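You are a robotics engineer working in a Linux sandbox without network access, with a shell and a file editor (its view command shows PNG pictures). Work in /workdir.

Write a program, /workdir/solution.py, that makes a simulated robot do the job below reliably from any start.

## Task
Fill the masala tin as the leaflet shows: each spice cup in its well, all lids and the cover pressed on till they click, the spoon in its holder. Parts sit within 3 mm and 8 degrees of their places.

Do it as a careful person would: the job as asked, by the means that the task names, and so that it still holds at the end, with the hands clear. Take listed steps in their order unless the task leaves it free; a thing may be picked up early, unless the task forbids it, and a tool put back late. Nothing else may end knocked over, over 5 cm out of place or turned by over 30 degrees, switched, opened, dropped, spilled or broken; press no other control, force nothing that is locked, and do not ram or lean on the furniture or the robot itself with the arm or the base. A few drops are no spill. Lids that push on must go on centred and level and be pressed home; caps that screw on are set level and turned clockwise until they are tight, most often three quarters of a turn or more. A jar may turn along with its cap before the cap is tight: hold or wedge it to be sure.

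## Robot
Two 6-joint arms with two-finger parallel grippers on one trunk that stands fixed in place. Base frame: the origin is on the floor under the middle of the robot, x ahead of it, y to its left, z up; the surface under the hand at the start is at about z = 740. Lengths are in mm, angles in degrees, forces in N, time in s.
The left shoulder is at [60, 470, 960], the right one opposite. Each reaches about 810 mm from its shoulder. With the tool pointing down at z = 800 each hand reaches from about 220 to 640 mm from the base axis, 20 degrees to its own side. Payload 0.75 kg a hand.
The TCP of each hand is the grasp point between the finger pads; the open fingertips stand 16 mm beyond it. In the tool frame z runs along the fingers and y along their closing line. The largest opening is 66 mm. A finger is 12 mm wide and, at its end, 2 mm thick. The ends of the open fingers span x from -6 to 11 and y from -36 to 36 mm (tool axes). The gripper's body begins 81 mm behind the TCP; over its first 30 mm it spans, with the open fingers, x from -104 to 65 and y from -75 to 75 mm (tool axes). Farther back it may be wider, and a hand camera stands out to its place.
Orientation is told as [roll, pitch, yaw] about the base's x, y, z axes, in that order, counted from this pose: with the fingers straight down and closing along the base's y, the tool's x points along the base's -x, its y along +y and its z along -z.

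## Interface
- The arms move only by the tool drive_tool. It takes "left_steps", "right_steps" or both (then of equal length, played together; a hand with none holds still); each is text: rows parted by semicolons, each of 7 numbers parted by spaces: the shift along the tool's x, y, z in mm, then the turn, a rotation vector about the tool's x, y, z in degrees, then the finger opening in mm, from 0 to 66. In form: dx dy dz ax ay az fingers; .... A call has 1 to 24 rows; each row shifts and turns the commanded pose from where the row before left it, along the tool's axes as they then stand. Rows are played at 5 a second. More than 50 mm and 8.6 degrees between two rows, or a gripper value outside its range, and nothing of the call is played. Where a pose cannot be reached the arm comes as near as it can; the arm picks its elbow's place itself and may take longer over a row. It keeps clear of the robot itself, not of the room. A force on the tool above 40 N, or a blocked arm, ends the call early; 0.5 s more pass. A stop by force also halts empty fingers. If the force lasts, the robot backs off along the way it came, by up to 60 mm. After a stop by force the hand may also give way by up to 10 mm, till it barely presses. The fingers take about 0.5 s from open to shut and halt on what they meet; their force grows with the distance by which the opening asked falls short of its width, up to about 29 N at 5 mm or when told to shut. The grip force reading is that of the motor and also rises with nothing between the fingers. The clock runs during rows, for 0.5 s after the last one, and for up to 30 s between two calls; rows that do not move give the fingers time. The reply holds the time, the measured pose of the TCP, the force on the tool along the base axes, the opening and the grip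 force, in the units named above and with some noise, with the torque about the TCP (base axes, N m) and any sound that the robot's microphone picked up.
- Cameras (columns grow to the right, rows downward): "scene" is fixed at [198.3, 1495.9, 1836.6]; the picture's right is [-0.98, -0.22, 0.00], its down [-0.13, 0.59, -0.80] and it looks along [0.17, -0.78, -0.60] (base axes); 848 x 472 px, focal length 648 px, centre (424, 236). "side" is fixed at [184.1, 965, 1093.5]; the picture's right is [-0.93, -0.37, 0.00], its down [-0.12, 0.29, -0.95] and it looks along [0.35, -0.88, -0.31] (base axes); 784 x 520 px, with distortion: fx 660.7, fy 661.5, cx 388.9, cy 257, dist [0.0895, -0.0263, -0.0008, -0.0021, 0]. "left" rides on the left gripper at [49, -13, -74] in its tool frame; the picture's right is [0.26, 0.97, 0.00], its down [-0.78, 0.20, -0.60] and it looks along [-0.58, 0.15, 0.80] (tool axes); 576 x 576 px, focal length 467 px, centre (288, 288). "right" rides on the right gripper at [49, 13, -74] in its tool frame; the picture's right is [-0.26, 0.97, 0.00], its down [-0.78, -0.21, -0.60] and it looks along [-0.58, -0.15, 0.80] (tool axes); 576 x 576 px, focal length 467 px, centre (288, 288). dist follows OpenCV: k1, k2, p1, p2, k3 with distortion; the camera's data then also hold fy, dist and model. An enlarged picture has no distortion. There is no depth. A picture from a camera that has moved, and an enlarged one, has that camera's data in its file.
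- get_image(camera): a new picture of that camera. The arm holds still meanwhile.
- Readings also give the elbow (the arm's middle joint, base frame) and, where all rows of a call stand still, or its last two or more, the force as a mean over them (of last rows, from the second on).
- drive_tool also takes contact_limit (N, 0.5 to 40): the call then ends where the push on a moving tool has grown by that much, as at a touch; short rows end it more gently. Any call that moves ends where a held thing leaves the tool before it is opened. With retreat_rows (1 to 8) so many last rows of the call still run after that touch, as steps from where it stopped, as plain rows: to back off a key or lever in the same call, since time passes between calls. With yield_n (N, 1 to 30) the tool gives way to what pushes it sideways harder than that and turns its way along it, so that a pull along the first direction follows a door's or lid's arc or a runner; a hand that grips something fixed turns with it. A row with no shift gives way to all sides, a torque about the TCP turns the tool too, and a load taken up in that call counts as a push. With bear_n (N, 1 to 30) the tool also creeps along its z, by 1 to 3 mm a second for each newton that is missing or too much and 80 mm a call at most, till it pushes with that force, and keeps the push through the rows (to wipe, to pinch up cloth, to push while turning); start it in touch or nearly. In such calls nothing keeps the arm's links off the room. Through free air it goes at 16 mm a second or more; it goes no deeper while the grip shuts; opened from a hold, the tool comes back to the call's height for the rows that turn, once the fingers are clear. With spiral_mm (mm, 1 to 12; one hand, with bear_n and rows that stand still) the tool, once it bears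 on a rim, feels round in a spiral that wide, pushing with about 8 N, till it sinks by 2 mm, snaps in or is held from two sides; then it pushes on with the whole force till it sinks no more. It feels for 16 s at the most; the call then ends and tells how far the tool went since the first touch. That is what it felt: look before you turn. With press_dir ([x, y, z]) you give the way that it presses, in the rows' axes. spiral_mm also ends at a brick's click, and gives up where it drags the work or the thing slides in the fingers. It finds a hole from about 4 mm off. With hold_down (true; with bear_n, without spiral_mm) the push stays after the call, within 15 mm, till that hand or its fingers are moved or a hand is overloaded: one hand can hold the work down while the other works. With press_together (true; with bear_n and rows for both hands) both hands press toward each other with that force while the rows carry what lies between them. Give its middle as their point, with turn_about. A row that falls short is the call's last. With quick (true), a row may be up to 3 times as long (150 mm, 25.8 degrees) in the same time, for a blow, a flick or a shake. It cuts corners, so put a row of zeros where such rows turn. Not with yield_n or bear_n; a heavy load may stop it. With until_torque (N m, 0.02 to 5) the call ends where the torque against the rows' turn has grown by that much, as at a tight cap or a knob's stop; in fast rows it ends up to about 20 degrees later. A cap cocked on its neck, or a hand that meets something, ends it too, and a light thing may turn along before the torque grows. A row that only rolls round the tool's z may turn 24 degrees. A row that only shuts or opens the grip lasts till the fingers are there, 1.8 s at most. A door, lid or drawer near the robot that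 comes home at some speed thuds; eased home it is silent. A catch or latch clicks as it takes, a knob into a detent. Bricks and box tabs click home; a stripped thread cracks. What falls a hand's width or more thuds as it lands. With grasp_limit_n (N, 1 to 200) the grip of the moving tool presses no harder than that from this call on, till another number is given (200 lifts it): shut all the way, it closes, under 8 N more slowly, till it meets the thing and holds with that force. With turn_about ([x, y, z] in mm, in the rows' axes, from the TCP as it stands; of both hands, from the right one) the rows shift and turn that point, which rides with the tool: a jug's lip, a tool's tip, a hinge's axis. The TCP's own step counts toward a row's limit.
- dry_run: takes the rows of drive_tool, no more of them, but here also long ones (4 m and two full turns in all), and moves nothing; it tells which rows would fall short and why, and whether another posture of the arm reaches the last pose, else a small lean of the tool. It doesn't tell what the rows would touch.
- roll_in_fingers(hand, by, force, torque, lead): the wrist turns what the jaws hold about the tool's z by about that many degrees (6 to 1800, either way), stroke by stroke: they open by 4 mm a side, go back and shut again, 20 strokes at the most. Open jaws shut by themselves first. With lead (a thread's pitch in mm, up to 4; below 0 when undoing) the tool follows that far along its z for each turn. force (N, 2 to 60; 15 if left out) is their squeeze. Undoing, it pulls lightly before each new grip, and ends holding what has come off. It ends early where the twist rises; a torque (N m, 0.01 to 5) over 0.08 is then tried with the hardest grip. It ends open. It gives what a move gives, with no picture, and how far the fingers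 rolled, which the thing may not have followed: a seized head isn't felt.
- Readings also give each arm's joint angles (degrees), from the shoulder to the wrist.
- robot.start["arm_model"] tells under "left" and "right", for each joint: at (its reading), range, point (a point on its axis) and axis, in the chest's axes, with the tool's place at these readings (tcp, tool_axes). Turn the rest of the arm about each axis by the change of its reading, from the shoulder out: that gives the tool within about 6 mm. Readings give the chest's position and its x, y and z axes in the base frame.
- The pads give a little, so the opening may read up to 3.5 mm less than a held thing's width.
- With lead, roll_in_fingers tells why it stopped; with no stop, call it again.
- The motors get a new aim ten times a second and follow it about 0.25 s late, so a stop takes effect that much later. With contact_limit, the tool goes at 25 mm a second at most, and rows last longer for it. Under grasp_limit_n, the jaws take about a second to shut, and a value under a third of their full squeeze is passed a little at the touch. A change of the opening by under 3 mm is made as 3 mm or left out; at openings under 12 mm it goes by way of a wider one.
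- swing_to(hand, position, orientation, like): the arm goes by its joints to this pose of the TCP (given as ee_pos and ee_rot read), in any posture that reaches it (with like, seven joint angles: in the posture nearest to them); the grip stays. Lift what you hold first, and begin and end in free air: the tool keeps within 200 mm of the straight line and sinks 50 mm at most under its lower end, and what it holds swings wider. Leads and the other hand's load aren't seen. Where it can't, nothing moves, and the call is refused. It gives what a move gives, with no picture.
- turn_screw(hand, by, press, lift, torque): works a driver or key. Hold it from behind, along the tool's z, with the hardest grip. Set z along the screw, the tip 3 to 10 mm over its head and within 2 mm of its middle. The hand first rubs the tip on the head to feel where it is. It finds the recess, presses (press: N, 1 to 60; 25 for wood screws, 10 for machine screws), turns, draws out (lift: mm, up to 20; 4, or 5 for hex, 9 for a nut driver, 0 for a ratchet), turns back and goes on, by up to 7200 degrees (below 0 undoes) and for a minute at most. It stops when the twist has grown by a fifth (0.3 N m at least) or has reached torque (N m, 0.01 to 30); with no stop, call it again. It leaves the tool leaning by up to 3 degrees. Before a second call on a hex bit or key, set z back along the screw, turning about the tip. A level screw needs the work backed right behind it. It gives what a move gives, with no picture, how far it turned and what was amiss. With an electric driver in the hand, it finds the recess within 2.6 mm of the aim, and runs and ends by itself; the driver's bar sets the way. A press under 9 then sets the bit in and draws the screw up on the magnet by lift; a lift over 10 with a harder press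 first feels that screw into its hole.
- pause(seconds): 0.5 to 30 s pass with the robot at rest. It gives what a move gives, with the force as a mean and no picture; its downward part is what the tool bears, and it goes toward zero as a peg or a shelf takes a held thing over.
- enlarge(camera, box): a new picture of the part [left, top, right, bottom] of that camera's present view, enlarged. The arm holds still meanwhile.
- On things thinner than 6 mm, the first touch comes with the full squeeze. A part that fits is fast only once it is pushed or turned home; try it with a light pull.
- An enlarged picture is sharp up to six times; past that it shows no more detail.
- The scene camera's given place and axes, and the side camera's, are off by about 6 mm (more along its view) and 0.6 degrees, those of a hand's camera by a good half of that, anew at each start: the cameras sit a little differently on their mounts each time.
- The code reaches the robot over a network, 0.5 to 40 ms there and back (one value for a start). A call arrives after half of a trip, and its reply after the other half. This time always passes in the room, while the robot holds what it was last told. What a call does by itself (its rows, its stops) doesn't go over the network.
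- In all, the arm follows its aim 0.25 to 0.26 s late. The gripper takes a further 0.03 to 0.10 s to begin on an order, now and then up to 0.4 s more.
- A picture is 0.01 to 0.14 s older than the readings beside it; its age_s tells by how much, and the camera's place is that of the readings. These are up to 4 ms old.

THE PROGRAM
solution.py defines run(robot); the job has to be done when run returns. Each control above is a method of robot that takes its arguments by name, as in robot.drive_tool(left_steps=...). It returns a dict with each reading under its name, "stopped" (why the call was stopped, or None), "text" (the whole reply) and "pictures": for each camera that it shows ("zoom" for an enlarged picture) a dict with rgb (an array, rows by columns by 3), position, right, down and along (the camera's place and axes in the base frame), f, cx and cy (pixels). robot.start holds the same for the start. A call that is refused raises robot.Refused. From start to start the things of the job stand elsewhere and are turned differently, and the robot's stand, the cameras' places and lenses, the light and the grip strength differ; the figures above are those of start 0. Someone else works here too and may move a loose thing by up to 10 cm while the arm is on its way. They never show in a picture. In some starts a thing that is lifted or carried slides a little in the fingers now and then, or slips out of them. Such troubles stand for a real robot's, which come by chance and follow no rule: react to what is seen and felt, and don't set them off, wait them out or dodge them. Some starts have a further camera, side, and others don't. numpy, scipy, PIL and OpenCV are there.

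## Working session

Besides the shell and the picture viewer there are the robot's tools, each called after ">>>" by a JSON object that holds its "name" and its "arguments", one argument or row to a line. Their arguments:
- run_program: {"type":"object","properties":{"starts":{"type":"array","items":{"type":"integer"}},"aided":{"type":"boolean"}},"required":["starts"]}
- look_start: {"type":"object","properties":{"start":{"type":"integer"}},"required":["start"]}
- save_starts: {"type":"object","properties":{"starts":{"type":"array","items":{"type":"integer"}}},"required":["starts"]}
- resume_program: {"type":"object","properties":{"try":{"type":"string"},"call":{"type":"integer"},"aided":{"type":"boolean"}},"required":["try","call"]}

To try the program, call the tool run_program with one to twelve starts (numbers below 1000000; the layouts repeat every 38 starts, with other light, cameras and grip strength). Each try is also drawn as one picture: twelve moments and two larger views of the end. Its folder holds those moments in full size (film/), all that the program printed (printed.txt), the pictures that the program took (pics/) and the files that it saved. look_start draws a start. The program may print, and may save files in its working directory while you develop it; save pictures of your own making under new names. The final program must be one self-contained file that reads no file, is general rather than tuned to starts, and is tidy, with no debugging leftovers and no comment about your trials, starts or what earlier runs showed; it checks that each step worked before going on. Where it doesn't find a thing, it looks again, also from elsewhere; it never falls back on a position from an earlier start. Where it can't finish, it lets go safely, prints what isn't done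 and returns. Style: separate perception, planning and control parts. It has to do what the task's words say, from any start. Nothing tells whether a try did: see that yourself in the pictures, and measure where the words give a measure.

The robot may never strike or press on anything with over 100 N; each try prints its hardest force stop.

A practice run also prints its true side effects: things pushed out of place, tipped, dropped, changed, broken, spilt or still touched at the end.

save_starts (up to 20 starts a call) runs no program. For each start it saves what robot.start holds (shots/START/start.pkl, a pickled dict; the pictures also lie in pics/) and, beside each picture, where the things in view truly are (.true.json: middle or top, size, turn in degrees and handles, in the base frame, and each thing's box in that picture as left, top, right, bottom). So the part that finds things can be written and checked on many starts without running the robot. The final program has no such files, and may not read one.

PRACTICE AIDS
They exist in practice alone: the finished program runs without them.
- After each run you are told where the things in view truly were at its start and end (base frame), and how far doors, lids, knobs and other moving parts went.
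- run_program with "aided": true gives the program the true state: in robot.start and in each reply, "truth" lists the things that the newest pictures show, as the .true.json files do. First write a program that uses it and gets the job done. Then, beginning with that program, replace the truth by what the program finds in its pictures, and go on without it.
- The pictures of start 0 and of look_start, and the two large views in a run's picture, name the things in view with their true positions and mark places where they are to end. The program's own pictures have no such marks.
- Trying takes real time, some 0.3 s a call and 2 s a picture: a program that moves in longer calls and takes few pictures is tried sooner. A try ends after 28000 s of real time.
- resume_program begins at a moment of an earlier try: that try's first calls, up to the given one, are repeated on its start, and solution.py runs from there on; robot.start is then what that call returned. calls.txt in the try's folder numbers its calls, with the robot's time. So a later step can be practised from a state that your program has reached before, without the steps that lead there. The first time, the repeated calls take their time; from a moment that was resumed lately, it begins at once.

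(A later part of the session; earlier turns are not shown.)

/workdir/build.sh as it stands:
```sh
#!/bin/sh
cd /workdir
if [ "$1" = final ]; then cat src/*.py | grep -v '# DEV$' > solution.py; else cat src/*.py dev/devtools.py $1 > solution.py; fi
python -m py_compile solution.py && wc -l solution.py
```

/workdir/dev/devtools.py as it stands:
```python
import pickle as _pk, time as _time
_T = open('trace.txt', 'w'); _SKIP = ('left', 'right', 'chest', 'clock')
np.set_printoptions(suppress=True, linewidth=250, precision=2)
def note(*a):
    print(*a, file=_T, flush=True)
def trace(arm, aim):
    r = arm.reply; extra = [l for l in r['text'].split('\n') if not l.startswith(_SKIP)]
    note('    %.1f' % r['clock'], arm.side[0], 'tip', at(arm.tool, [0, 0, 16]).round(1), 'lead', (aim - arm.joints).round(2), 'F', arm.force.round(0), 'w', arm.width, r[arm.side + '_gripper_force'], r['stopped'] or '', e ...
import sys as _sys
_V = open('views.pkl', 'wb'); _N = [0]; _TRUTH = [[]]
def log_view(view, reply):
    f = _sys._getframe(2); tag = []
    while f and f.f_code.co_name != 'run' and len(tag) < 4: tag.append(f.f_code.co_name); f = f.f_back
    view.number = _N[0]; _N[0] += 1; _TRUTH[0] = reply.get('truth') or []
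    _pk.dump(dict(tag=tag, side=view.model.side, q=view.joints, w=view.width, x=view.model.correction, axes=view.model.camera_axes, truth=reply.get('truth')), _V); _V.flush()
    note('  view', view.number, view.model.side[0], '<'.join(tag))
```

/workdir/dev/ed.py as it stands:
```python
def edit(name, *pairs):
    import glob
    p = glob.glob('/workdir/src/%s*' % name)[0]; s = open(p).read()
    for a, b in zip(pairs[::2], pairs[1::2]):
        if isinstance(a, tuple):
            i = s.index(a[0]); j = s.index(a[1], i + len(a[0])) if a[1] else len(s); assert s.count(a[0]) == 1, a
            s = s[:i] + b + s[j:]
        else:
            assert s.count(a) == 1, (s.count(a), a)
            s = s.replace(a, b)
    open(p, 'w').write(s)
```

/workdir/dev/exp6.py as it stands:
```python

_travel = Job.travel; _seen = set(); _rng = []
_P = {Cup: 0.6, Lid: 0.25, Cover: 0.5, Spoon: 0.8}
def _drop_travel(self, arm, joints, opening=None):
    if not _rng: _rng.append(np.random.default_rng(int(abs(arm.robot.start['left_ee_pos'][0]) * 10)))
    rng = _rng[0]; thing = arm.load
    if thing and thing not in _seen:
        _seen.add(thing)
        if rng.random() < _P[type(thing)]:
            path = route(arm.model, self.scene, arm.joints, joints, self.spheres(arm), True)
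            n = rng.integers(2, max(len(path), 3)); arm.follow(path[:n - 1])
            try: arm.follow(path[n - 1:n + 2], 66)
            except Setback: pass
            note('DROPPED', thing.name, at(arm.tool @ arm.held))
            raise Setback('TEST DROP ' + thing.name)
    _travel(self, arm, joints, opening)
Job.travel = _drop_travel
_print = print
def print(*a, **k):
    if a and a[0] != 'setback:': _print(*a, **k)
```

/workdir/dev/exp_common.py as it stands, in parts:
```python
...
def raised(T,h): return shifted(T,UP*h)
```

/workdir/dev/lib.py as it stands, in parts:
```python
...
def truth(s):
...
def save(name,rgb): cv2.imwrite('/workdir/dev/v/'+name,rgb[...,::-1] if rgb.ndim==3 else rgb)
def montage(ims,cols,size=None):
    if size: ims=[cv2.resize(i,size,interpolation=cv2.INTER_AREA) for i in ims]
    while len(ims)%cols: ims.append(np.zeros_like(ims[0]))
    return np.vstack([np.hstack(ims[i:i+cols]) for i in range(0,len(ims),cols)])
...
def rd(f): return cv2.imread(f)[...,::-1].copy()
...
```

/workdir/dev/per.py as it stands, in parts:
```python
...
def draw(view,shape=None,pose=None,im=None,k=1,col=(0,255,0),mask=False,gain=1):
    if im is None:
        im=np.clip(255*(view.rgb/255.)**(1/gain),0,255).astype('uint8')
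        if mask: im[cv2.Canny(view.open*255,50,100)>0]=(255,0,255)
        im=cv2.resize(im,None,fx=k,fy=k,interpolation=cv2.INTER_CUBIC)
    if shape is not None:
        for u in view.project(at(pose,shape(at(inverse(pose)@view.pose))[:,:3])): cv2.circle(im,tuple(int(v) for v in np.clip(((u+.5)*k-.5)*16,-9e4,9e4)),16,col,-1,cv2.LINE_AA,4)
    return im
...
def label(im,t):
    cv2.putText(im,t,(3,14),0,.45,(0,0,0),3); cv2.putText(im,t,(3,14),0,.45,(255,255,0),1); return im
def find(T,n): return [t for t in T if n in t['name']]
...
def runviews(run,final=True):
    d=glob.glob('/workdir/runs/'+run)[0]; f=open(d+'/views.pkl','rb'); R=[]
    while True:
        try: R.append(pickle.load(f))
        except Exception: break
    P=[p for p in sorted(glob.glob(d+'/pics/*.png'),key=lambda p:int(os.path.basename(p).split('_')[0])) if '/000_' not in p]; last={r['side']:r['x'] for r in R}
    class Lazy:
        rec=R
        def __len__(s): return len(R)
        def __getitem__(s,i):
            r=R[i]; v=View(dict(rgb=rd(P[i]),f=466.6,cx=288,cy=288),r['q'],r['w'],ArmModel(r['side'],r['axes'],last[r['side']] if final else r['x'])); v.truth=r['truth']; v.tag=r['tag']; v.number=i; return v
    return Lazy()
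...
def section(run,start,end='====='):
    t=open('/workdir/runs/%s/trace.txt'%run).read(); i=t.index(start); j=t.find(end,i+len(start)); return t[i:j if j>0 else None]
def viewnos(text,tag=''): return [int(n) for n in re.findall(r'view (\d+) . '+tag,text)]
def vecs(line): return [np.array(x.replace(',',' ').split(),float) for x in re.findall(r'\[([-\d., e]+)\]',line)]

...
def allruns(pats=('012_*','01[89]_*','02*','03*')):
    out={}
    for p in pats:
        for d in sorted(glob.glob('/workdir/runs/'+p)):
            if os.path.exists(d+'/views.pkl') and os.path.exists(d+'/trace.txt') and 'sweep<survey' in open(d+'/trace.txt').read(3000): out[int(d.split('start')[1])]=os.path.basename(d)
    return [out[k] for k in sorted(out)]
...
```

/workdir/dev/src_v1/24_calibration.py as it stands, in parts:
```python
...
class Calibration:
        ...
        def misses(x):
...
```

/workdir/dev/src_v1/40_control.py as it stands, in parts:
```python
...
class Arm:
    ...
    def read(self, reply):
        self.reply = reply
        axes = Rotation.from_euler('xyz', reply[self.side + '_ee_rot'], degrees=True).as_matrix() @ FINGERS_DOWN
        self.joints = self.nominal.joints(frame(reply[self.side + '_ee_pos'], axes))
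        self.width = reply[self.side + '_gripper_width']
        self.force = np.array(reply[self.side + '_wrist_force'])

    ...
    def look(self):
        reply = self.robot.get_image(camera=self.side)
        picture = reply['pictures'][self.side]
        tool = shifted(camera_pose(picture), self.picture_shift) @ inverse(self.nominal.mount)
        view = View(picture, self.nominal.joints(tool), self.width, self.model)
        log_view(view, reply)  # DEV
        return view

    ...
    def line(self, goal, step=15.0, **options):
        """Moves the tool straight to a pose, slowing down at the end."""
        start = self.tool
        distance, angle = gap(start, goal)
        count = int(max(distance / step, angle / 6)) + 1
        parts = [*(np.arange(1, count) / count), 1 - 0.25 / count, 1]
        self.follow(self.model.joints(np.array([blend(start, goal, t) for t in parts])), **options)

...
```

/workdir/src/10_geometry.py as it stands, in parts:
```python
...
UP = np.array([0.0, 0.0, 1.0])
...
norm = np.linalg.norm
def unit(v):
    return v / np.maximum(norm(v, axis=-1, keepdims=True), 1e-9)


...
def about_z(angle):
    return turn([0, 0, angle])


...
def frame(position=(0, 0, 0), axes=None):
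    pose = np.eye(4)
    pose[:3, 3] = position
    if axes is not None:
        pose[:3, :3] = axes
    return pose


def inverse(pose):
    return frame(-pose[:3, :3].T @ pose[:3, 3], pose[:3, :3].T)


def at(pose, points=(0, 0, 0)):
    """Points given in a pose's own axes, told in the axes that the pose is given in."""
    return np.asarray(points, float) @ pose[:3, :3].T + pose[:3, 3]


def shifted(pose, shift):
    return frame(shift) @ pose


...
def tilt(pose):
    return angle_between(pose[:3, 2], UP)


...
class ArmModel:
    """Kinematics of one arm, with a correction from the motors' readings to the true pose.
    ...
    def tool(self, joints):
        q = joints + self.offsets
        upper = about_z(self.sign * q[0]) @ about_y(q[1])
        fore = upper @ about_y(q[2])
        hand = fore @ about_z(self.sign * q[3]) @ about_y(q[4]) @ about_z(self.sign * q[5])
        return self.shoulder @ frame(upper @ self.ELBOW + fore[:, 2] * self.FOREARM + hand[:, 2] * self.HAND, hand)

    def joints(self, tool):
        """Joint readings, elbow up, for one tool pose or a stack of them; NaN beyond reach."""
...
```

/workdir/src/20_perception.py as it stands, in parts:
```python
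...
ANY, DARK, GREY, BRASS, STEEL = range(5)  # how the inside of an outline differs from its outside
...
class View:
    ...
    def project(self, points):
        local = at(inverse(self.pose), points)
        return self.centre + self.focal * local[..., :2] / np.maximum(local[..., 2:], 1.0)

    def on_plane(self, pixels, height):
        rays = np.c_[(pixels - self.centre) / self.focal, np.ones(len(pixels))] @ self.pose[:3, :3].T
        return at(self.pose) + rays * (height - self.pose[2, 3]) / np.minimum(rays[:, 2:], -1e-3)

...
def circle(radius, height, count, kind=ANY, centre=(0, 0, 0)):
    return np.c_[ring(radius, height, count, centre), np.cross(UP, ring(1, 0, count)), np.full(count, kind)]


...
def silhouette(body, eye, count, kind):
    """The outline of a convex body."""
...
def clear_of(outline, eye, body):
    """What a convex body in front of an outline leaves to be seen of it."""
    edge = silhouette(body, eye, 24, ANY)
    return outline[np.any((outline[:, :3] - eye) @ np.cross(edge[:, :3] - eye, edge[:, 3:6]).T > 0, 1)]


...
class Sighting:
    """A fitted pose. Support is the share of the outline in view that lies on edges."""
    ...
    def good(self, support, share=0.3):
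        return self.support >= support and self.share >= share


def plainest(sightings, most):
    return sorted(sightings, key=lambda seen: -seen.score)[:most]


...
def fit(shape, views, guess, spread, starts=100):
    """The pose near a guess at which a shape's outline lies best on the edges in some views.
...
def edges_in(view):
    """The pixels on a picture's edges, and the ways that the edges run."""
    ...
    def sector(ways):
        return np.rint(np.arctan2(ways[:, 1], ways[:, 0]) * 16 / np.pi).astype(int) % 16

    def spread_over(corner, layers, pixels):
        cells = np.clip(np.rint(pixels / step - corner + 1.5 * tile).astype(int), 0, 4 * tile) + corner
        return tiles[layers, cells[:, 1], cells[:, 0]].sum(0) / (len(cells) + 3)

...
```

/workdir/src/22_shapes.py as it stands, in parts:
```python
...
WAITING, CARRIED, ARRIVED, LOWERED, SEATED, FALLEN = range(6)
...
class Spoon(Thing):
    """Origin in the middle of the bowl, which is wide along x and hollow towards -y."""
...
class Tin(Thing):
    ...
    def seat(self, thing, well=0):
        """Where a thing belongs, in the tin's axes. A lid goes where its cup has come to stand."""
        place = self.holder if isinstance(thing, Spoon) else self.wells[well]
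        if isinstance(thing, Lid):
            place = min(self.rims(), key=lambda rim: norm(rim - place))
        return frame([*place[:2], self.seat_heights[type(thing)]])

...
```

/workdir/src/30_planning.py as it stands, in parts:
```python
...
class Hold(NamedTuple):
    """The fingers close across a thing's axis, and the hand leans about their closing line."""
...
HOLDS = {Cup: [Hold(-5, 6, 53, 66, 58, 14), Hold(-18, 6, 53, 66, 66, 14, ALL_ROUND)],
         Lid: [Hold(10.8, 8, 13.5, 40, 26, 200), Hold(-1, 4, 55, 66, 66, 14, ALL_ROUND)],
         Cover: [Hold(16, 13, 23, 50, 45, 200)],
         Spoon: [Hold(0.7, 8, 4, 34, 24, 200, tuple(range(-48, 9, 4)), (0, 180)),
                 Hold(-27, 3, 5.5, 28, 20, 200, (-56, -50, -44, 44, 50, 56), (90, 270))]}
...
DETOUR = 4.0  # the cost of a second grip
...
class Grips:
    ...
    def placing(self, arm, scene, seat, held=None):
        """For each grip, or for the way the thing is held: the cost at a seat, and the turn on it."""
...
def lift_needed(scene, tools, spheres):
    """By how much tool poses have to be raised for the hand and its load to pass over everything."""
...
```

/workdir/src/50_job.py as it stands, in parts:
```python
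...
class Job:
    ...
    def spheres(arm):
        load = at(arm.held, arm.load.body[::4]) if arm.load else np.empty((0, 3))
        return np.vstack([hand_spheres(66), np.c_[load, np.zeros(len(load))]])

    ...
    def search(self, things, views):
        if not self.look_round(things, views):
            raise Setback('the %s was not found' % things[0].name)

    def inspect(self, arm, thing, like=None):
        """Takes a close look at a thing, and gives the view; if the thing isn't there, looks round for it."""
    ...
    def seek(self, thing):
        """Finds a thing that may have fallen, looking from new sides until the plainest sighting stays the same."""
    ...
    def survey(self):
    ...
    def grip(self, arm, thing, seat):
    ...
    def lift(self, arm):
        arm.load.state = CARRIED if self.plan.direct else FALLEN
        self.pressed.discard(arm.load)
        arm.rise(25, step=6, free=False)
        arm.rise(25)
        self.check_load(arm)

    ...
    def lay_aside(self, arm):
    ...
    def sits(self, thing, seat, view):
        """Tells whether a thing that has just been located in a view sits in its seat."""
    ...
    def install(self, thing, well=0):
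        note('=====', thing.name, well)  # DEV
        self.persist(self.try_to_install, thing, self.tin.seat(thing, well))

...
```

```bash
cd /workdir/dev && cat > story.py <<'E'
from per import *
import sys
# story.py pattern [thing regex]
for d in sorted(glob.glob('/workdir/runs/'+sys.argv[1])):
    t=open(d+'/trace.txt').read(); V=runviews(os.path.basename(d))
    for k,s in enumerate(t.split('=====')):
        name=s.split('\n')[0].strip()
        if 'SETBACK' not in s or (len(sys.argv)>2 and not re.search(sys.argv[2],name)): continue
        out=[]
        for l in s.split('\n'):
            if l.startswith('pick') and out:
                m=re.search(r'(left|right) (\S+) .*lean (\S+) \((\S+),.*(True|False) at (\[.*\]) (\d+)',l); out.append('pick(%s c%s ln%s h%s %s %s t%s)'%(m[1][0],m[2],m[3],m[4],m[5][0],vecs(m[6])[0].round().astype(int).tolist(),m[7]))
            elif l.startswith('lay '): out.append('lay t'+l.split()[-1])
            elif l.startswith('SETBACK'): out.append(re.sub(r'the |TEST | cup|cardamom|rock salt|chilli|turmeric|cumin|rose petal|mustard|was stopped: stopped in row','',l[8:]).strip()[:38])
        o=[x for i,x in enumerate(out) if i==0 or x!=out[i-1]]
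        print(os.path.basename(d)[9:],name[:14],'::',' > '.join(o[:11]).replace(', ',','))
E
python story.py '023_*'
```

```text
26 rock salt cup  :: is no longer under hand > pick(l c0.02 ln8 h-5 T [401,252,783] t1)
26 chilli cup 2 :: DROP > pick(l c0.21 ln4 h-5 T [499,352,784] t0)
26 lid 3 :: DROP lid > pick(r c0.11 ln0 h10.8 T [360,-106,749] t2)
26 spoon 0 :: DROP spoon > pick(l c29.99 ln56 h-27 T [470,106,746] t88) > there is no way to grip spoon > pick(l c29.5 ln56 h-27 T [470,107,747] t87) > there is no way to grip spoon > pick(l c30.26 ln56 h-27 T [470,107,746] t88) > there is no way to grip spoon > pick(l c30.84 ln56 h-27 T [470,106,745] t88) > there is no way to grip spoon > pick(l c30.26 ln56 h-27 T [470,106,746] t88) > there is no way to grip spoon
32 cardamom cup 0 :: DROP > pick(r c0.04 ln0 h-5 T [376,-16,792] t0)
32 cumin cup 6 :: DROP > pick(r c0.13 ln4 h-5 T [365,-42,816] t0)
32 rose petal cup :: DROP > pick(l c10.94 ln80 h-18 F [310,19,772] t90) > lay t27 > needs another grip > pick(l c0.13 ln4 h-5 T [474,459,776] t0)
32 lid 0 :: DROP lid > pick(l c5.46 ln16 h-1 F [499,224,754] t1) > lay t8 > lid needs another grip > pick(l c0.34 ln4 h10.8 T [470,479,748] t1)
32 lid 3 :: DROP lid > pick(l c0.01 ln0 h10.8 T [489,118,757] t0)
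32 lid 6 :: DROP lid > pick(r c0.04 ln0 h10.8 T [373,-227,751] t1)
32 spoon 0 :: DROP spoon > pick(r c17.84 ln50 h-27 T [341,3,809] t91) > right arm  11 (right hand): force on t > lay t76 > spoon needs another grip > pick(r c9.06 ln44 h-27 T [519,-461,758] t90) > right arm  10 (right hand): force on t > lay t109 > spoon needs another grip > pick(r c9.06 ln44 h-27 T [507,-477,757] t91) > spoon is not where it was
33 cardamom cup 0 :: DROP > pick(l c5.51 ln32 h-5 T [339,291,776] t90)
33 chilli cup 2 :: DROP > pick(l c0.51 ln16 h-5 T [565,104,777] t0)
33 turmeric cup 1 :: DROP > pick(r c0.23 ln4 h-5 T [383,6,816] t0)
33 cumin cup 6 :: DROP > pick(l c0.12 ln4 h-5 T [359,19,816] t0)
33 rose petal cup :: left arm  6 (left hand): held thing le > pick(l c0.15 ln4 h-5 T [433,500,776] t0) > is no longer under hand > pick(l c0.16 ln4 h-5 T [516,541,776] t0)
33 lid 6 :: DROP lid > pick(r c0.19 ln0 h10.8 T [322,-35,787] t15)
33 lid 4 :: DROP lid > pick(l c0.1 ln0 h10.8 T [459,154,748] t1)
33 spoon 0 :: spoon is no longer under hand > pick(l c0.97 ln-20 h0.7 T [580,234,813] t4) > spoon is no longer under hand > pick(l c0.52 ln-20 h0.7 T [583,234,812] t6) > DROP spoon > pick(r c17.95 ln50 h-27 T [690,-161,802] t12) > fingers do not hold spoon > pick(r c11.52 ln-20 h0.7 T [718,-145,818] t61) > fingers do not hold spoon > pick(l c0.33 ln-20 h0.7 T [578,226,812] t5)
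35 cardamom cup 0 :: DROP > pick(l c9.76 ln-92 h-18 F [449,156,769] t89) > a pose is beyond reach > pick(l c9.67 ln-92 h-18 F [449,155,769] t89) > a pose is beyond reach > pick(l c9.6 ln-92 h-18 F [449,155,769] t89) > a pose is beyond reach > pick(l c9.74 ln-88 h-18 F [449,156,769] t89) > a pose is beyond reach > pick(l c9.63 ln-88 h-18 F [449,155,769] t89) > a pose is beyond reach
37 chilli cup 2 :: DROP > pick(l c0.18 ln4 h-5 T [430,64,840] t1)
37 rose petal cup :: DROP > pick(l c0.19 ln8 h-5 T [492,502,775] t0)
37 mustard cup 4 :: DROP > pick(l c0.97 ln12 h-5 T [387,139,776] t0)
37 lid 3 :: DROP lid > pick(r c0.22 ln4 h10.8 T [420,-135,749] t1)
37 lid 1 :: DROP lid > pick(r c9.76 ln128 h-1 F [308,-104,754] t178) > lay t81 > lid needs another grip > right arm  4 (right hand): arm was blo > right arm  3 (right hand): arm was blo > pick(r c0.07 ln0 h10.8 T [500,-588,750] t2)
37 lid 4 :: DROP lid > pick(l c0.43 ln16 h10.8 T [649,265,747] t1)
55 rock salt cup  :: DROP > pick(l c6.1 ln52 h-18 F [386,8,770] t90) > lay t4 > needs another grip > pick(l c0.12 ln8 h-5 T [471,514,775] t0)
55 chilli cup 2 :: DROP > pick(l c0.39 ln12 h-5 T [389,385,775] t0)
55 cumin cup 6 :: DROP > pick(l c1.09 ln24 h-5 T [480,207,776] t89)
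55 rose petal cup :: DROP > pick(l c3.61 ln28 h-5 T [323,122,777] t90)
55 mustard cup 4 :: DROP > pick(l c0.74 ln-12 h-5 T [409,124,784] t0)
55 cover 0 :: DROP cover > pick(r c0.08 ln0 h16 T [438,-129,791] t22)
55 spoon 0 :: DROP spoon > pick(r cinf ln-48 h0.7 T [529,-20,746] t86) > there is no way to grip spoon > pick(r cinf ln-48 h0.7 T [529,-17,741] t90) > there is no way to grip spoon > pick(r cinf ln-48 h0.7 T [529,-19,746] t86) > there is no way to grip spoon > pick(r cinf ln-48 h0.7 T [529,-19,747] t86) > there is no way to grip spoon > pick(r cinf ln-48 h0.7 T [529,-17,741] t90) > there is no way to grip spoon
```

```bash
cd /workdir/dev && python - <<'E'
from per import *
t=section('023_start35','===== cardamom'); i=t.index('a pose is beyond'); print('\n'.join(l[:190] for l in t[:i].split('\n')[-7:]))
t=section('023_start37','===== lid 1')
for m in re.finditer('SETBACK the right arm',t): print('\n'.join(l[:260] for l in t[:m.start()].split('\n')[-5:]))
t=section('023_start33','===== spoon'); print('\n'.join(l[:190] for l in t[:t.index('DROPPED')].split('\n') if not l.startswith('    ')))
V=runviews('023_start33'); ns=viewnos(t)[:4]
for i in ns: print(i,[(t['centre'],t['yaw'],t.get('tilt')) for t in V.rec[i]['truth'] if 'spoon' in t['name']])
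save('z.png',montage([label(draw(V[i],gain=1.2),str(i)) for i in ns],4,(432,432)))
E
```

```text
  view 38 l look_at<seek<fetch<try_to_install
    239.1 l tip [429.4 101.8 862.3] lead [ 0.18 -0.56 -0.6   0.18 -0.15  0.25] F [-12.  11.  -1.] w 65.9 0.2  
  view 39 l look_at<seek<fetch<try_to_install
  find cardamom cup 9 [449. 156. 767.]
  locate cardamom cup (np.float64(0.63), array([448.84, 155.68, 768.55]), np.float64(89.5))
pick cardamom cup left 9.76 [40.1  63.32 42.28  2.47 98.93 87.46] lean -92 (-18, 6) False at [448.84 155.68 768.55] 89
SETBACK 
    1041.9 r tip [ 510.8 -555.7  767.2] lead [-0.84 -0.95 -0.41  0.32  0.11  0.16] F [-2.  2.  0.] w 66.0 0.0  ['the right forearm leant on something, up to 5 N']
    1043.4 r tip [ 509.8 -554.   792.6] lead [-0.89 -2.58  0.19  0.16 -0.02 -0.1 ] F [ 7. -3. -6.] w 66.0 0.0  ['the right forearm leant on something, up to 7 N']
SETBACK the lid needs another grip
    1044.6 r tip [ 510.4 -554.3  823.6] lead [  25.21  -54.65   40.89  -74.64  -38.93 -152.59] F [-5.  3.  2.] w 66.0 0.1 stopped in row 4 (right hand): the arm was blocked; the commanded pose is now the measured one ['the right forearm leant on something, up 

SETBACK the lid needs another grip
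    1044.6 r tip [ 510.4 -554.3  823.6] lead [  25.21  -54.65   40.89  -74.64  -38.93 -152.59] F [-5.  3.  2.] w 66.0 0.1 stopped in row 4 (right hand): the arm was blocked; the commanded pose is now the measured one ['the right forearm leant on something, up 
SETBACK the right arm was stopped: stopped in row 4 (right hand): the arm was blocked; the commanded pose is now the measured one
    1046.5 r tip [ 509.9 -555.1  840.6] lead [  25.2   -52.57   40.94  -74.08  -40.22 -153.76] F [-7.  4.  1.] w 66.0 0.0 stopped in row 3 (right hand): the arm was blocked; the commanded pose is now the measured one ['the right forearm leant on something, up 

===== spoon 0
tin place [347.87  25.48 740.38] [342.  24. 740.] 43.05366291414623 38.864952717293924 528.6061345448098 566.1296144144874
  view 221 l look_at<inspect<fetch<try_to_install
  locate spoon (np.float64(0.56), array([582.07, 230.65, 811.17]), np.float64(0.9))
  find spoon 1 [581. 229. 814.]
pick spoon left 0.59 [ 17.2   50.74  57.6   23.21  68.64 -78.92] lean -20 (0.7, 8) True at [581.36 229.24 813.82] 1
  view 222 l grip<fetch<try_to_install<persist
  before grip 0.4 0.85 [ 2.51  3.66 -1.64] 3.1
SETBACK the spoon is no longer under the hand
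tin place [347.87  25.48 740.38] [342.  24. 740.] 43.05366291414623 38.864952717293924 528.6061345448098 566.1296144144874
  view 223 l look_at<inspect<fetch<try_to_install
  locate spoon None
  find spoon 0 {}
  view 224 l look_at<inspect<fetch<try_to_install
  locate spoon (np.float64(0.75), array([580.33, 233.83, 812.83]), np.float64(3.7))
pick spoon left 0.97 [ 29.23  57.06  44.52 -14.86  81.87 104.91] lean -20 (0.7, 8) True at [580.33 233.83 812.83] 4
  view 225 l grip<fetch<try_to_install<persist
  before grip 0.41 0.91 [ 3.62  0.38 -0.05] 4.4
SETBACK the spoon is no longer under the hand
  view 226 l look_at<seek<fetch<try_to_install
  view 227 l look_at<seek<fetch<try_to_install
  view 228 l sweep<seek<fetch<try_to_install
  view 229 l sweep<seek<fetch<try_to_install
  view 230 l sweep<seek<fetch<try_to_install
  view 231 l sweep<seek<fetch<try_to_install
  view 232 l sweep<seek<fetch<try_to_install
  find spoon 43 [583. 234. 812.]
  view 233 l look_at<seek<fetch<try_to_install
  view 234 l look_at<seek<fetch<try_to_install
  find spoon 57 [584. 234. 812.]
  locate spoon (np.float64(0.59), array([583.54, 233.54, 812.51]), np.float64(1.6))
  locate spoon (np.float64(0.59), array([583.2 , 234.26, 812.28]), np.float64(5.7))
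pick spoon left 0.52 [ 15.34  47.78  65.09  29.29  61.28 -82.82] lean -20 (0.7, 8) True at [583.2  234.26 812.28] 6
  view 235 l grip<fetch<try_to_install<persist
  before grip 0.6 0.68 [-0.04  0.81  0.31] 6.0
  view 236 l check_load<lift<fetch<try_to_install
  in hand 0.61 0.78 0.64 [2.74 0.   8.66] [ 0.8  -0.26 10.55] [-0.17  1.94  0.  ]
place spoon [0.18] [0]

221 [([583.0, 232.0, 787.0], -86.0, 6)]
222 [([583.0, 232.0, 787.0], -86.0, 6)]
223 [([583.0, 232.0, 787.0], -86.0, 6)]
224 [([583.0, 232.0, 787.0], -86.0, 6)]
```

View /workdir/dev/v/z.png

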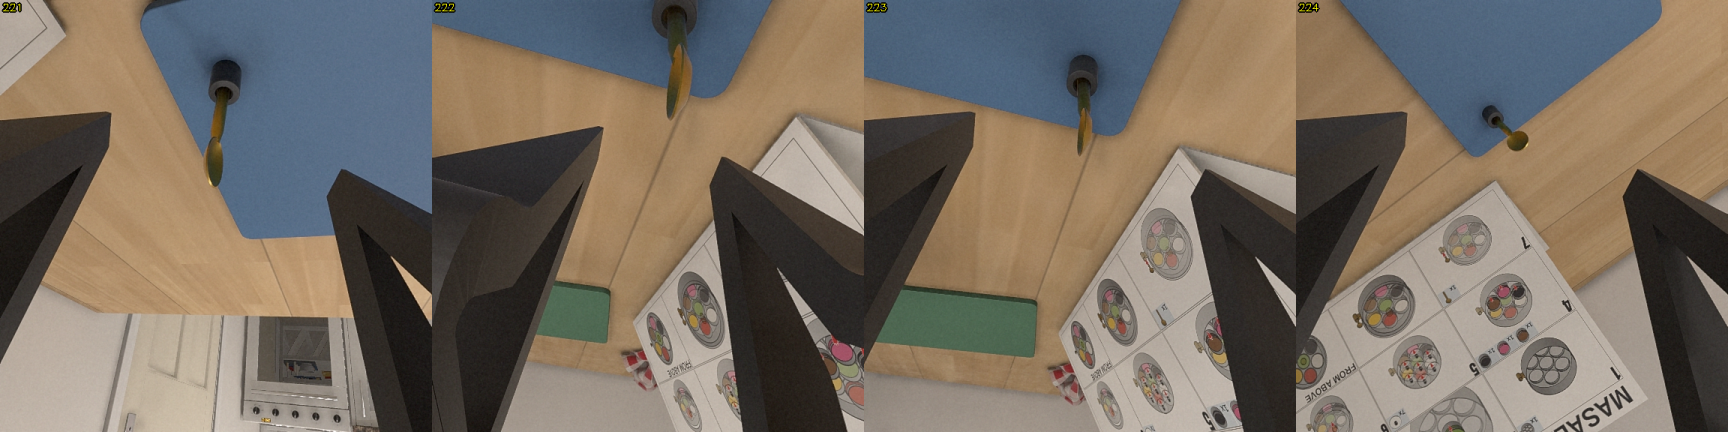

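```bash
cd /workdir/dev && python - <<'E'
from per import *
t=section('023_start37','===== lid 1'); i=t.index('lay '); print('\n'.join(l[:200] for l in t[i:].split('\n')[:9]))
V=runviews('023_start37'); ns=viewnos(t[i:])[:9]
for n in ns[:1]: print(V.rec[n]['q'])
v=V[ns[0]]; print(v.tool, at(v.tool,-UP*200))
save('z.png',montage([label(draw(V[i],gain=1.2),str(i)) for i in (ns[0],ns[1],ns[4])]+[rd('/workdir/runs/023_start37/pics/000_scene.png')],4,(432,432)))
E
```

```text
lay [ 501.56 -578.69  769.81] 81
    1034.2 r tip [ 458.8 -507.5  861.1] lead [-23.26  11.02  -8.33  36.53   5.27  33.81] F [-8.  2. -0.] w 54.1 11.6  
    1036.9 r tip [ 507.3 -556.6  866. ] lead [-2.83  0.09 -0.71  0.65 -0.18  0.31] F [-6.  8.  3.] w 54.1 11.6  ['the right forearm leant on something, up to 14 N']
  view 159 r check_load<lay_aside<set_down<fetch
  in hand 0.46 0.51 0.84 [ 2.72  0.17 11.12] [ 2.56  0.05 12.15] [-0.05  0.64 -0.  ]
    1040.2 r tip [ 510.6 -556.   767.3] lead [-3.8  -0.15 -0.05  0.23 -0.4  -0.51] F [-5.  7.  5.] w 54.1 11.4  ['the right forearm leant on something, up to 22 N']
    1041.2 r tip [ 510.8 -555.7  767.2] lead [-0.84 -0.95 -0.41  0.32  0.11  0.16] F [-2.  2.  0.] w 66.0 0.0  ['the right forearm leant on something, up to 13 N']
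    1041.9 r tip [ 510.8 -555.7  767.2] lead [-0.84 -0.95 -0.41  0.32  0.11  0.16] F [-2.  2.  0.] w 66.0 0.0  ['the right forearm leant on something, up to 5 N']
    1043.4 r tip [ 509.8 -554.   792.6] lead [-0.89 -2.58  0.19  0.16 -0.02 -0.1 ] F [ 7. -3. -6.] w 66.0 0.0  ['the right forearm leant on something, up to 7 N']
[-29.87  38.43  81.46  43.95  84.65  54.68]
[[   0.07    0.99    0.1   505.9 ]
 [   0.67   -0.12    0.73 -567.84]
 [   0.74    0.01   -0.67  876.82]
 [   0.      0.      0.      1.  ]] [ 486.54 -714.37 1011.56]
```

View /workdir/dev/v/z.png

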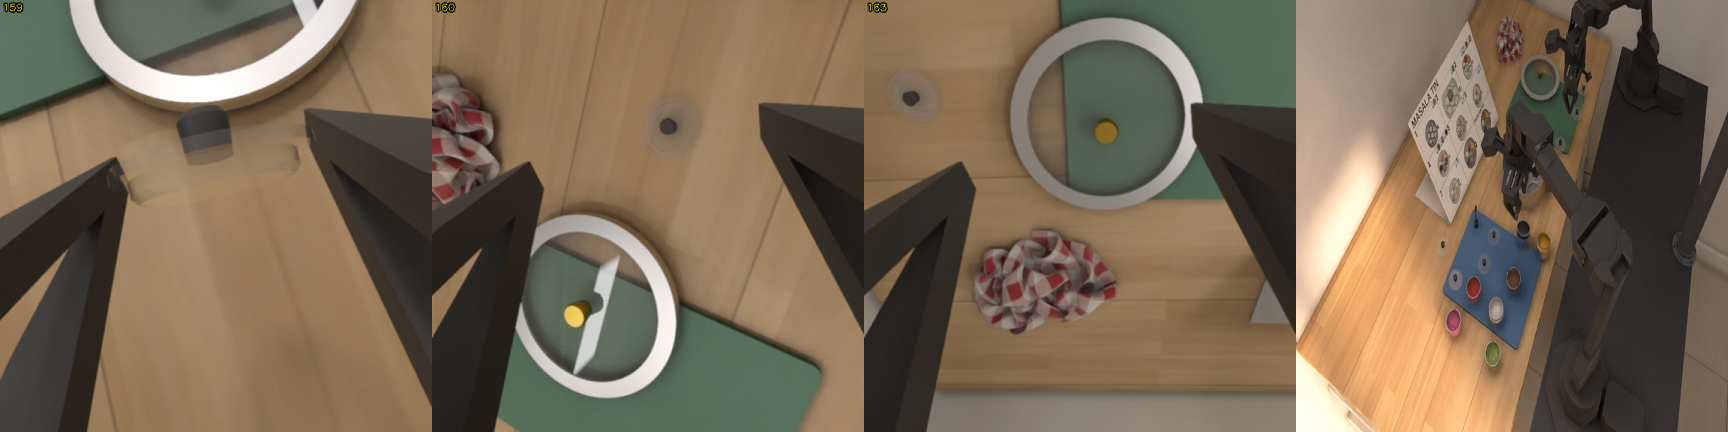

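```bash
cd /workdir/dev && grep -l "leant" ../runs/*/trace.txt; ls ../shots | wc -l; python - <<'E'
from per import *
ims=[]
S=sorted(int(s) for s in os.listdir('../shots'))
for s in S[:24]: ims.append(label(cv2.resize(rd('../shots/%d/pics/000_scene.png'%s),(300,167),interpolation=cv2.INTER_AREA),str(s)))
save('z.png',montage(ims,6))
import collections
N=collections.defaultdict(list)
for s in S:
    for t in truth(s):
        if not re.search('cup|spoon|tin$',t['name']): N[t['name']].append((t.get('centre') or t.get('top'),t.get('size')))
for k,v in N.items(): print(k,len(v),v[:3])
W=[]
for r in allruns():
    V=runviews(r)
    for x in V.rec:
        m=ArmModel(x['side'],x['axes']); W.append(at(m.tool(x['q']),-UP*200))
W=np.array(W); print(np.percentile(W[:,1],[0,.1,1,5,95,99,99.9,100]))
E
```

```text
../runs/023_start37/trace.txt
40
spice tin cover 1 [([519.0, -342.0, 765.0], [204.0, 204.0, 34.0])]
[-715.82 -589.14 -471.73 -384.81  421.84  527.99  628.61  692.71]
```

View /workdir/dev/v/z.png

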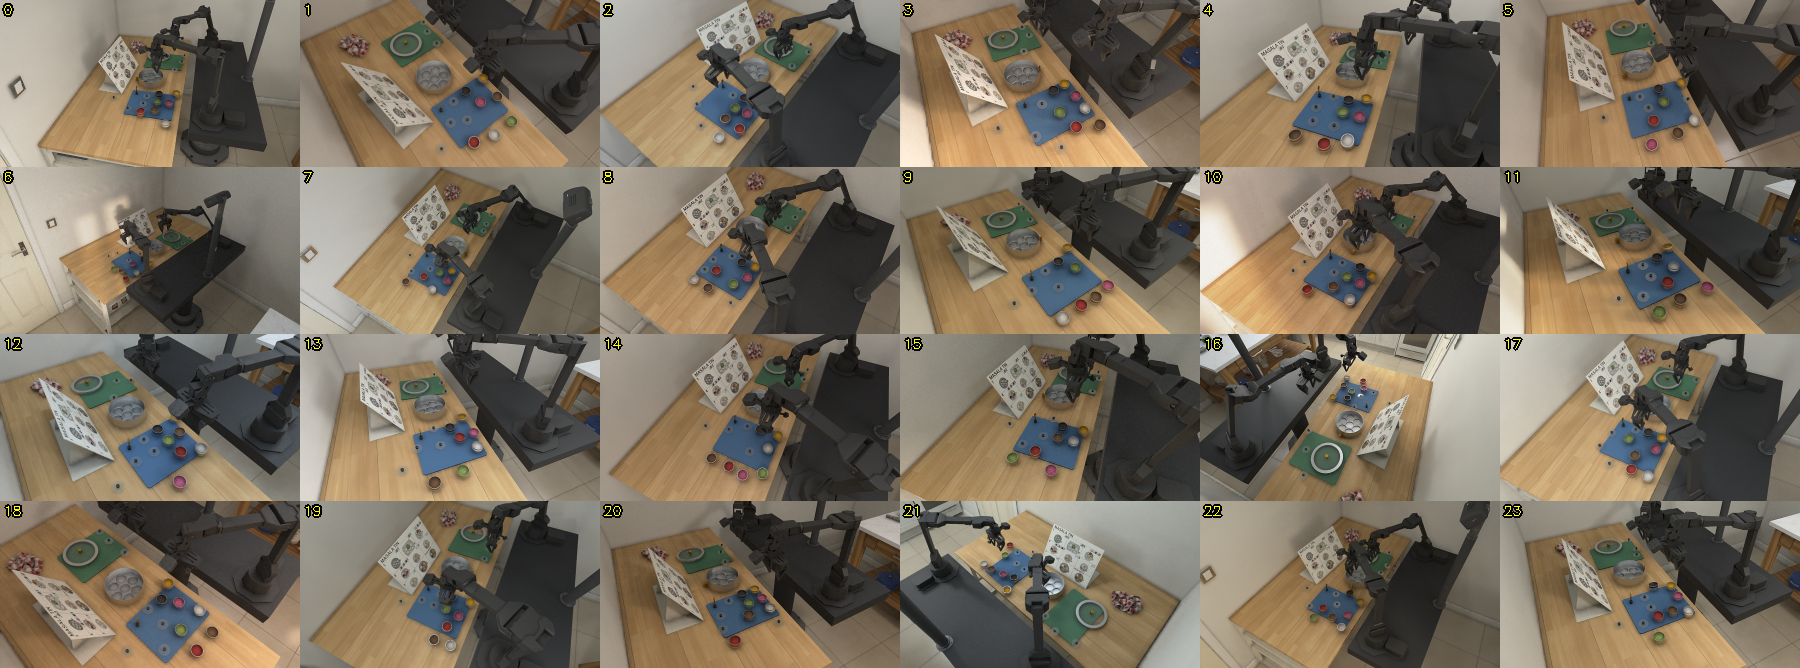

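```bash
cd /workdir/dev && cat > t.py <<'E'
from ed import edit
edit('20', ('    def spread_over(', '    pixels, ways = edges_in(view)\n    free'), '''    def over_tile(corner, layers, offsets):
        cells = np.clip(np.rint(offsets / step).astype(int) + 2 * tile, 0, 4 * tile) + corner
        return tiles[layers, cells[:, 1], cells[:, 0]].sum(0) / (len(cells) + 3)

''', 'np.exp(-misses[:, ::step, ::step] ** 2)', 'np.exp(-misses[:, ::step, ::step].clip(0, 5) ** 2)',
('    for *corner, height in', '    return plainest([seen for place'), '''    for corner in np.array(list(itertools.product(range(0, len(view.open) // step, tile), repeat=2))):
        middle = (corner + tile / 2) * step
        spots = np.vstack([view.on_plane(middle[None], height) for height in heights])
        distances = norm(spots - at(view.pose), axis=1)
        for pose in frame(spots.mean(0)) @ attitudes if distances.mean() < 650 else ():
            eye = at(inverse(pose) @ view.pose)
            outline, marks = thing.outline(eye)[::2], view.project(at(pose, thing.marks(eye)[::2])) - middle
            here, ahead = (view.project(at(pose, outline[:, :3] + t * outline[:, 3:6])) - middle for t in (0, 0.1))
            for height, scale in zip(heights, distances.mean() / distances):
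                scores = over_tile(corner, sector(ahead - here), scale * here) + over_tile(corner, -1, scale * marks) / 2
                pixel = (divmod(np.argmax(scores), tile)[::-1] + corner) * step
                shift = view.on_plane(pixel[None], height)[0] - spots.mean(0)
                places[tuple(pixel // 30)].append(Sighting(shifted(pose, shift), scores.max(), 1.0))
''')
edit('22', '''    def marks(self, eye):
        """Points that''', '''    def outline_under_hand(self, eye):
        return self.outline(eye)

    def marks(self, eye):
        """Points that''', ('    def outline(self, eye):\n        handle, bowl', '    def spots(self, view):\n        return [spot + UP * 53'), '''    def outline(self, eye):
        if self.state == LOWERED:  # the cover may hide the rest
            return self.down_to(-36, eye)
        if self.state not in (WAITING, SEATED):
            return self.down_to(-np.inf, eye)
        outline = self.down_to(-41 if self.state == WAITING else -33, eye)
        outline[::2, 6] = BRASS
        stand = [clear_of(silhouette(self.stand, eye, 24, DARK), eye, self.handle)] if self.state == WAITING else []
        return np.vstack([outline, *stand])

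    def outline_under_hand(self, eye):
        """Without the stand, in which the spoon may lean."""
        return self.down_to({WAITING: -41, SEATED: -33}.get(self.state, -np.inf), eye)

    def down_to(self, height, eye):
        handle, end = silhouette(self.handle, eye, 48, ANY), circle(3.3, -self.below, 40)
        lower = np.vstack([handle[handle[:, 2] < -17], end[end[:, :2] @ unit(eye[:2]) > 1.5]])
        return np.vstack([clear_of(lower[lower[:, 2] > height], eye, self.bowl), silhouette(self.bowl, eye, 40, ANY)])

''')
edit('30', 'Hold(-27, 3, 5.5, 28, 20, 200, (-56, -50, -44, 44, 50, 56), (90, 270))', 'Hold(0, 3, 19.5, 40, 30, 200, tuple(range(-136, 137, 4)), (90, 270))',
'''        if grips.round:
            ways[False] = DETOUR + rank + min(placing.min(), 5) + np.maximum(np.abs(grips.leans) - 40, 0) / 20
''', '''        detour = (1 if grips.round else 3) * DETOUR + rank + min(placing.min(), 5)
        ways[False] = detour + np.maximum(np.abs(grips.leans) - 40, 0) / 20
''', 'HOPELESS = 25.0', 'HOPELESS = 36.0', '''    """How near tool poses come to the joints' limits, to dead points and to the robot's deck and arm foot.
''', '''    """How near tool poses come to the joints' limits, to dead points, to the robot and to the unseen room beside it.
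''', '''    room = np.concatenate([room, np.min(body - BULGES[:, 3] - 5, -1, keepdims=True) / 20], -1)
''', '''    around = np.minimum((body - BULGES[:, 3] - 5) / 20, (HALF_WIDTH - np.abs(points[..., 1]) - BULGES[:, 3]) / 60)
    room = np.concatenate([room, around.min(-1, keepdims=True)], -1)
''', '''BULGES = np.array([(0, 55, -104, 40), (0, -55, -104, 40), (45, 15, -88, 30), (45, -15, -88, 30), (-84, 0, -112, 32)])
''', '''HALF_WIDTH = 725.0  # of the room that the hands may use
BULGES = np.array([(0, 55, -104, 40), (0, -55, -104, 40), (45, 15, -88, 30), (45, -15, -88, 30), (-84, 0, -112, 32),
                   (0, 0, -200, 58)])
''', ', (0, 0, -150, 58), (0, 0, -200, 58)])', ', (0, 0, -150, 58)])')
edit('50', '''        return shifted(tool, UP * lift_needed(self.scene, tool, self.spheres(arm)))
''', '''        return arm.model.raised(tool, lift_needed(self.scene, tool, self.spheres(arm)))
''', 'seen = fit(thing.outline, [arm.look()], thing.pose, spread)', 'seen = fit(thing.outline_under_hand, [arm.look()], thing.pose, spread)')
edit('40', ('        goals = [shifted(self.tool', '\n    def fingers'), '''        self.line(self.model.raised(self.tool, height), **options)
''', '        """Goes straight up, as far as the arm reaches."""\n', '')
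edit('10', '''    def distance(self, point):''', '''    def raised(self, tool, height):
        """A tool pose raised by a height, or as far as the arm reaches."""
        tools = [shifted(tool, UP * lift) for lift in np.linspace(height, 0, 11)]
        return next((higher for higher in tools if self.joints(higher)[2] > 17), tool)

    def distance(self, point):''')
E
python t.py && cat > t3.py <<'E'
from per import *
for r in [os.path.basename(d) for p in ('018_*','019_*','022_*','023_start33') for d in sorted(glob.glob('../runs/'+p))]:
    try: t=section(r,'===== spoon')
    except ValueError: continue
    V=runviews(r)
    for n in viewnos(t,'grip')[:3]:
        v=V[n]; T=find(v.truth,'spoon')
        if not T: continue
        T=T[0]; sp=Spoon(); pre=t[:t.index('view %d '%n)]
        L=[l for l in pre.split('\n') if re.match('  (locate|find) spoon.*\[',l)][-1]; p=vecs(L)[0]
        sp.state=WAITING if T['centre'][0]>560 else SEATED
        g=frame(p,about_z(T['yaw'])); o=[]
        for f,s in ((sp.outline,1.5),(sp.outline_under_hand,1.5),(sp.outline_under_hand,3)):
            e=fit(f,[v],g,(2.5,2.5,2,s,s,0)); o.append('%.2f %s t%.1f'%(e.support,(at(e.pose)-p).round(1),tilt(e.pose)))
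        print(r[:3]+r[9:],sp.state,T['tilt'],' | '.join(o))
E
python t3.py
```

```text
0180 0 0 0.16 [-0.6 -0.3 -0. ] t0.3 | 0.24 [-0.8  0.1  0.1] t0.1 | 0.20 [-1.2  1.4 -0.4] t0.4
0182 0 0 0.17 [-0.   0.9 -0.2] t0.0 | 0.25 [ 4.8 -0.9  0.7] t0.1 | 0.19 [-3.1  0.4 -0.4] t0.2
0183 0 0 0.11 [-0.6  1.5 -0.3] t0.5 | 0.19 [-1.6  1.1 -0.3] t0.2 | 0.20 [-1.6  1.  -0.3] t1.1
0183 0 0 0.14 [-0.2  0.6  0.1] t0.1 | 0.21 [-1.   1.8 -0.3] t0.5 | 0.21 [-1.   2.1 -0.4] t1.3
0184 0 0 0.00 [0. 0. 0.] t0.0 | 0.00 [0. 0. 0.] t0.0 | 0.00 [0. 0. 0.] t0.0
0185 0 0 0.08 [-0.9  1.3 -0.5] t0.2 | 0.07 [ 0.7 -0.7  0.2] t0.0 | 0.07 [ 0.7 -0.7  0.3] t0.1
0186 0 0 0.17 [ 4.3 -0.6  0.6] t0.3 | 0.21 [4.1 0.5 0.1] t0.1 | 0.23 [4.2 0.5 0.2] t0.5
0187 0 0 0.16 [-0.9 -0.8 -0.1] t0.8 | 0.17 [-0.7  0.3 -0.1] t0.2 | 0.19 [-1.  -0.1 -0.2] t1.4
0188 0 0 0.00 [0. 0. 0.] t0.0 | 0.00 [0. 0. 0.] t0.0 | 0.00 [0. 0. 0.] t0.0
0189 0 0 0.13 [ 0.8  0.4 -0.1] t0.1 | 0.22 [0.4 0.9 0. ] t0.1 | 0.22 [ 0.4  0.2 -0. ] t0.3
0191 0 0 0.49 [ 0.1 -0.2  1.5] t0.8 | 0.51 [0.  0.1 1.7] t0.8 | 0.48 [-0.  -0.5  0.2] t1.3
01913 0 0 0.47 [-1.9 -0.1  1.4] t0.8 | 0.50 [-2.   0.2  1.8] t0.9 | 0.51 [-2.   0.1  1.7] t1.1
01915 0 0 0.48 [-1.9 -1.6  0.2] t1.2 | 0.51 [-2.1 -0.4  0.7] t0.6 | 0.52 [-2.1 -0.7  0.7] t0.7
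01916 0 0 0.52 [-0.7 -0.4  0.9] t0.6 | 0.56 [-0.8 -0.2  1.6] t0.8 | 0.58 [-0.8 -0.3  1.5] t1.1
01917 0 0 0.51 [ 0.1  0.6 -0.1] t1.0 | 0.56 [-0.1  1.5 -0.2] t1.0 | 0.55 [-0.1  1.4 -0.3] t1.1
0194 0 0 0.63 [-1.  -0.5  0.2] t1.4 | 0.69 [-0.7 -1.1  0.1] t1.4 | 0.71 [-0.7 -1.3 -0. ] t1.8
02226 0 0 0.51 [-0.5  0.8 -0.4] t0.9 | 0.51 [-0.5  0.7 -0. ] t0.8 | 0.51 [-0.5  0.7 -0.1] t1.0
02227 0 0 0.52 [-1.1 -0.7  0.5] t0.5 | 0.58 [-1.1 -0.3  1.3] t0.5 | 0.59 [-1.1 -0.4  1.3] t1.1
02229 0 0 0.52 [-1.5 -1.3  1.1] t0.6 | 0.55 [-1.5 -1.1  1.7] t0.6 | 0.56 [-1.5 -1.2  1.7] t0.9
02230 0 0 0.52 [-0.4 -1.2  1.3] t0.7 | 0.57 [-0.5 -0.8  2. ] t0.9 | 0.58 [-0.5 -0.9  1.8] t1.2
02231 0 0 0.55 [-2.  -1.5  1.4] t0.7 | 0.58 [-2.  -1.4  1.7] t0.8 | 0.59 [-2.  -1.5  1.6] t1.3
02239 0 0 0.54 [-0.1  0.5  0.6] t0.7 | 0.56 [-0.1  0.8  1.4] t0.6 | 0.56 [-0.1  0.8  1.4] t1.1
02250 0 0 0.52 [-0.8 -0.2  0.7] t1.0 | 0.52 [-0.8 -0.   0.9] t0.8 | 0.55 [-0.8 -0.1  0.8] t1.1
02252 0 0 0.51 [-0.7 -1.2  1.5] t0.7 | 0.54 [-0.7 -0.9  2. ] t0.6 | 0.55 [-0.7 -1.1  1.7] t0.9
02255 0 0 0.53 [-0.6 -0.1  0.3] t0.9 | 0.53 [-0.8  1.1 -0.1] t1.0 | 0.50 [-0.7  0.7  0.4] t1.0
02255 4 0 0.39 [ 0.1 -0.2  0.2] t0.8 | 0.51 [0.4 0.1 1.1] t0.7 | 0.51 [ 0.1 -0.1  0.4] t0.9
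02255 4 0 0.41 [ 0.   0.3 -0.1] t0.8 | 0.52 [0.4 0.4 1.3] t1.0 | 0.55 [0.5 0.4 1. ] t1.7
02333 0 6 0.33 [ 1.9  3.1 -1.2] t0.5 | 0.33 [ 2.3  0.1 -0.2] t0.5 | 0.34 [ 2.8 -0.4  0.6] t2.1
02333 0 6 0.44 [ 3.5 -0.4  0.7] t2.0 | 0.55 [ 2.9 -1.7 -0.6] t1.0 | 0.55 [ 2.9 -1.8 -0.6] t1.1
02333 0 6 0.42 [-0.1 -0.2 -0.3] t2.2 | 0.50 [-0.  -1.1  0.2] t2.1 | 0.52 [ 0.  -0.2  0.1] t3.5/workdir/dev/t3.py:10: SyntaxWarning: invalid escape sequence '\['
  L=[l for l in pre.split('\n') if re.match('  (locate|find) spoon.*\[',l)][-1]; p=vecs(L)[0]
```

```bash
cd /workdir/dev && cat > t.py <<'E'
from ed import edit
edit('30', '(0, 0, -200, 58)])', '(0, 0, -200, 45)])', '(0, 0, -150, 58)])', '(0, 0, -150, 58), (0, 0, -190, 58)])')
E
python t.py; python - <<'E'
from per import *
import collections
D=collections.defaultdict(list)
for p in ('018_*','019_*','022_*','023_*'):
  for d in sorted(glob.glob('../runs/'+p)):
    for s in open(d+'/trace.txt').read().split('=====')[1:]:
        k=re.search('cup|lid|cover|spoon',s)[0]
        for m in re.finditer(r'before grip (\S+) (\S+).*\n(SETBACK)?',s): D[k,bool(m[3])].append(float(m[1]))
for k,v in sorted(D.items()): print(k,len(v),sorted(v)[:10],np.median(v))
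E
```

```text
('cover', False) 30 [0.69, 0.72, 0.72, 0.72, 0.73, 0.73, 0.73, 0.73, 0.73, 0.74] 0.75
('cup', False) 242 [0.58, 0.59, 0.6, 0.62, 0.62, 0.68, 0.68, 0.69, 0.7, 0.71] 0.82
('cup', True) 5 [0.01, 0.01, 0.07, 0.08, 0.11] 0.07
('lid', False) 223 [0.37, 0.62, 0.63, 0.63, 0.64, 0.66, 0.66, 0.66, 0.67, 0.67] 0.74
('lid', True) 3 [0.0, 0.0, 0.02] 0.0
('spoon', False) 35 [0.41, 0.43, 0.43, 0.44, 0.44, 0.45, 0.45, 0.45, 0.46, 0.47] 0.53
('spoon', True) 7 [0.35, 0.36, 0.4, 0.4, 0.41, 0.42, 0.42] 0.4
```

```bash
cd /workdir/dev && cat > t.py <<'E'
from ed import edit
edit('50', 'seen.good(0.42 if thing.state == WAITING else 0.32, 0.2)', 'seen.good(0.32, 0.2)', '(2.5, 2.5, 2, 1.5, 1.5, 0)', '(2.5, 2.5, 2, 2, 2, 0)')
E
python t.py; (sed 's/^_P = .*/_P = {Cup: 0, Lid: 0, Cover: 0, Spoon: 1}/' exp6.py; cat <<'E'
def run(robot):
    global tilt
    job = Job(robot); job.survey(); sc = job.scene
    try:
        cup = sc.cups[0]; old = HOLDS[Cup]; seat = job.tin.seat(cup, 0); _tilt = tilt
        for leans in ((-48, -44, 44, 48), (-136, -132, -128, -124, -120, 120, 124, 128, 132, 136)):
            HOLDS[Cup] = [old[1]._replace(leans=leans)]
            arm = job.arms[0]
            job.seek(cup) if cup.state == FALLEN else job.inspect(arm, cup)
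            job.grip(arm, cup, job.tin.pose @ seat); job.plan = job.plan._replace(direct=False); job.lift(arm)
            tilt = lambda p: 180 - _tilt(p)
            job.lay_aside(arm); tilt = _tilt
    except Setback as s: print('setup', s)
    HOLDS[Cup] = old; tilt = _tilt
    try: job.install(cup, 0)
    except Setback as s: print('cup', s)
    job.install(sc.cover); sits = job.sits
    for k in range(3):
        _seen.clear(); job.missed.clear(); job.tin.contents.pop(sc.spoon, None)
        job.sits = lambda *a: sits(*a) and sc.spoon in _seen
        try: job.install(sc.spoon)
        except Setback as s: print('spoon', k, s); break
E
) > exp7.py; cd ..; ./build.sh dev/exp7.py
```

```text
1918 solution.py
```

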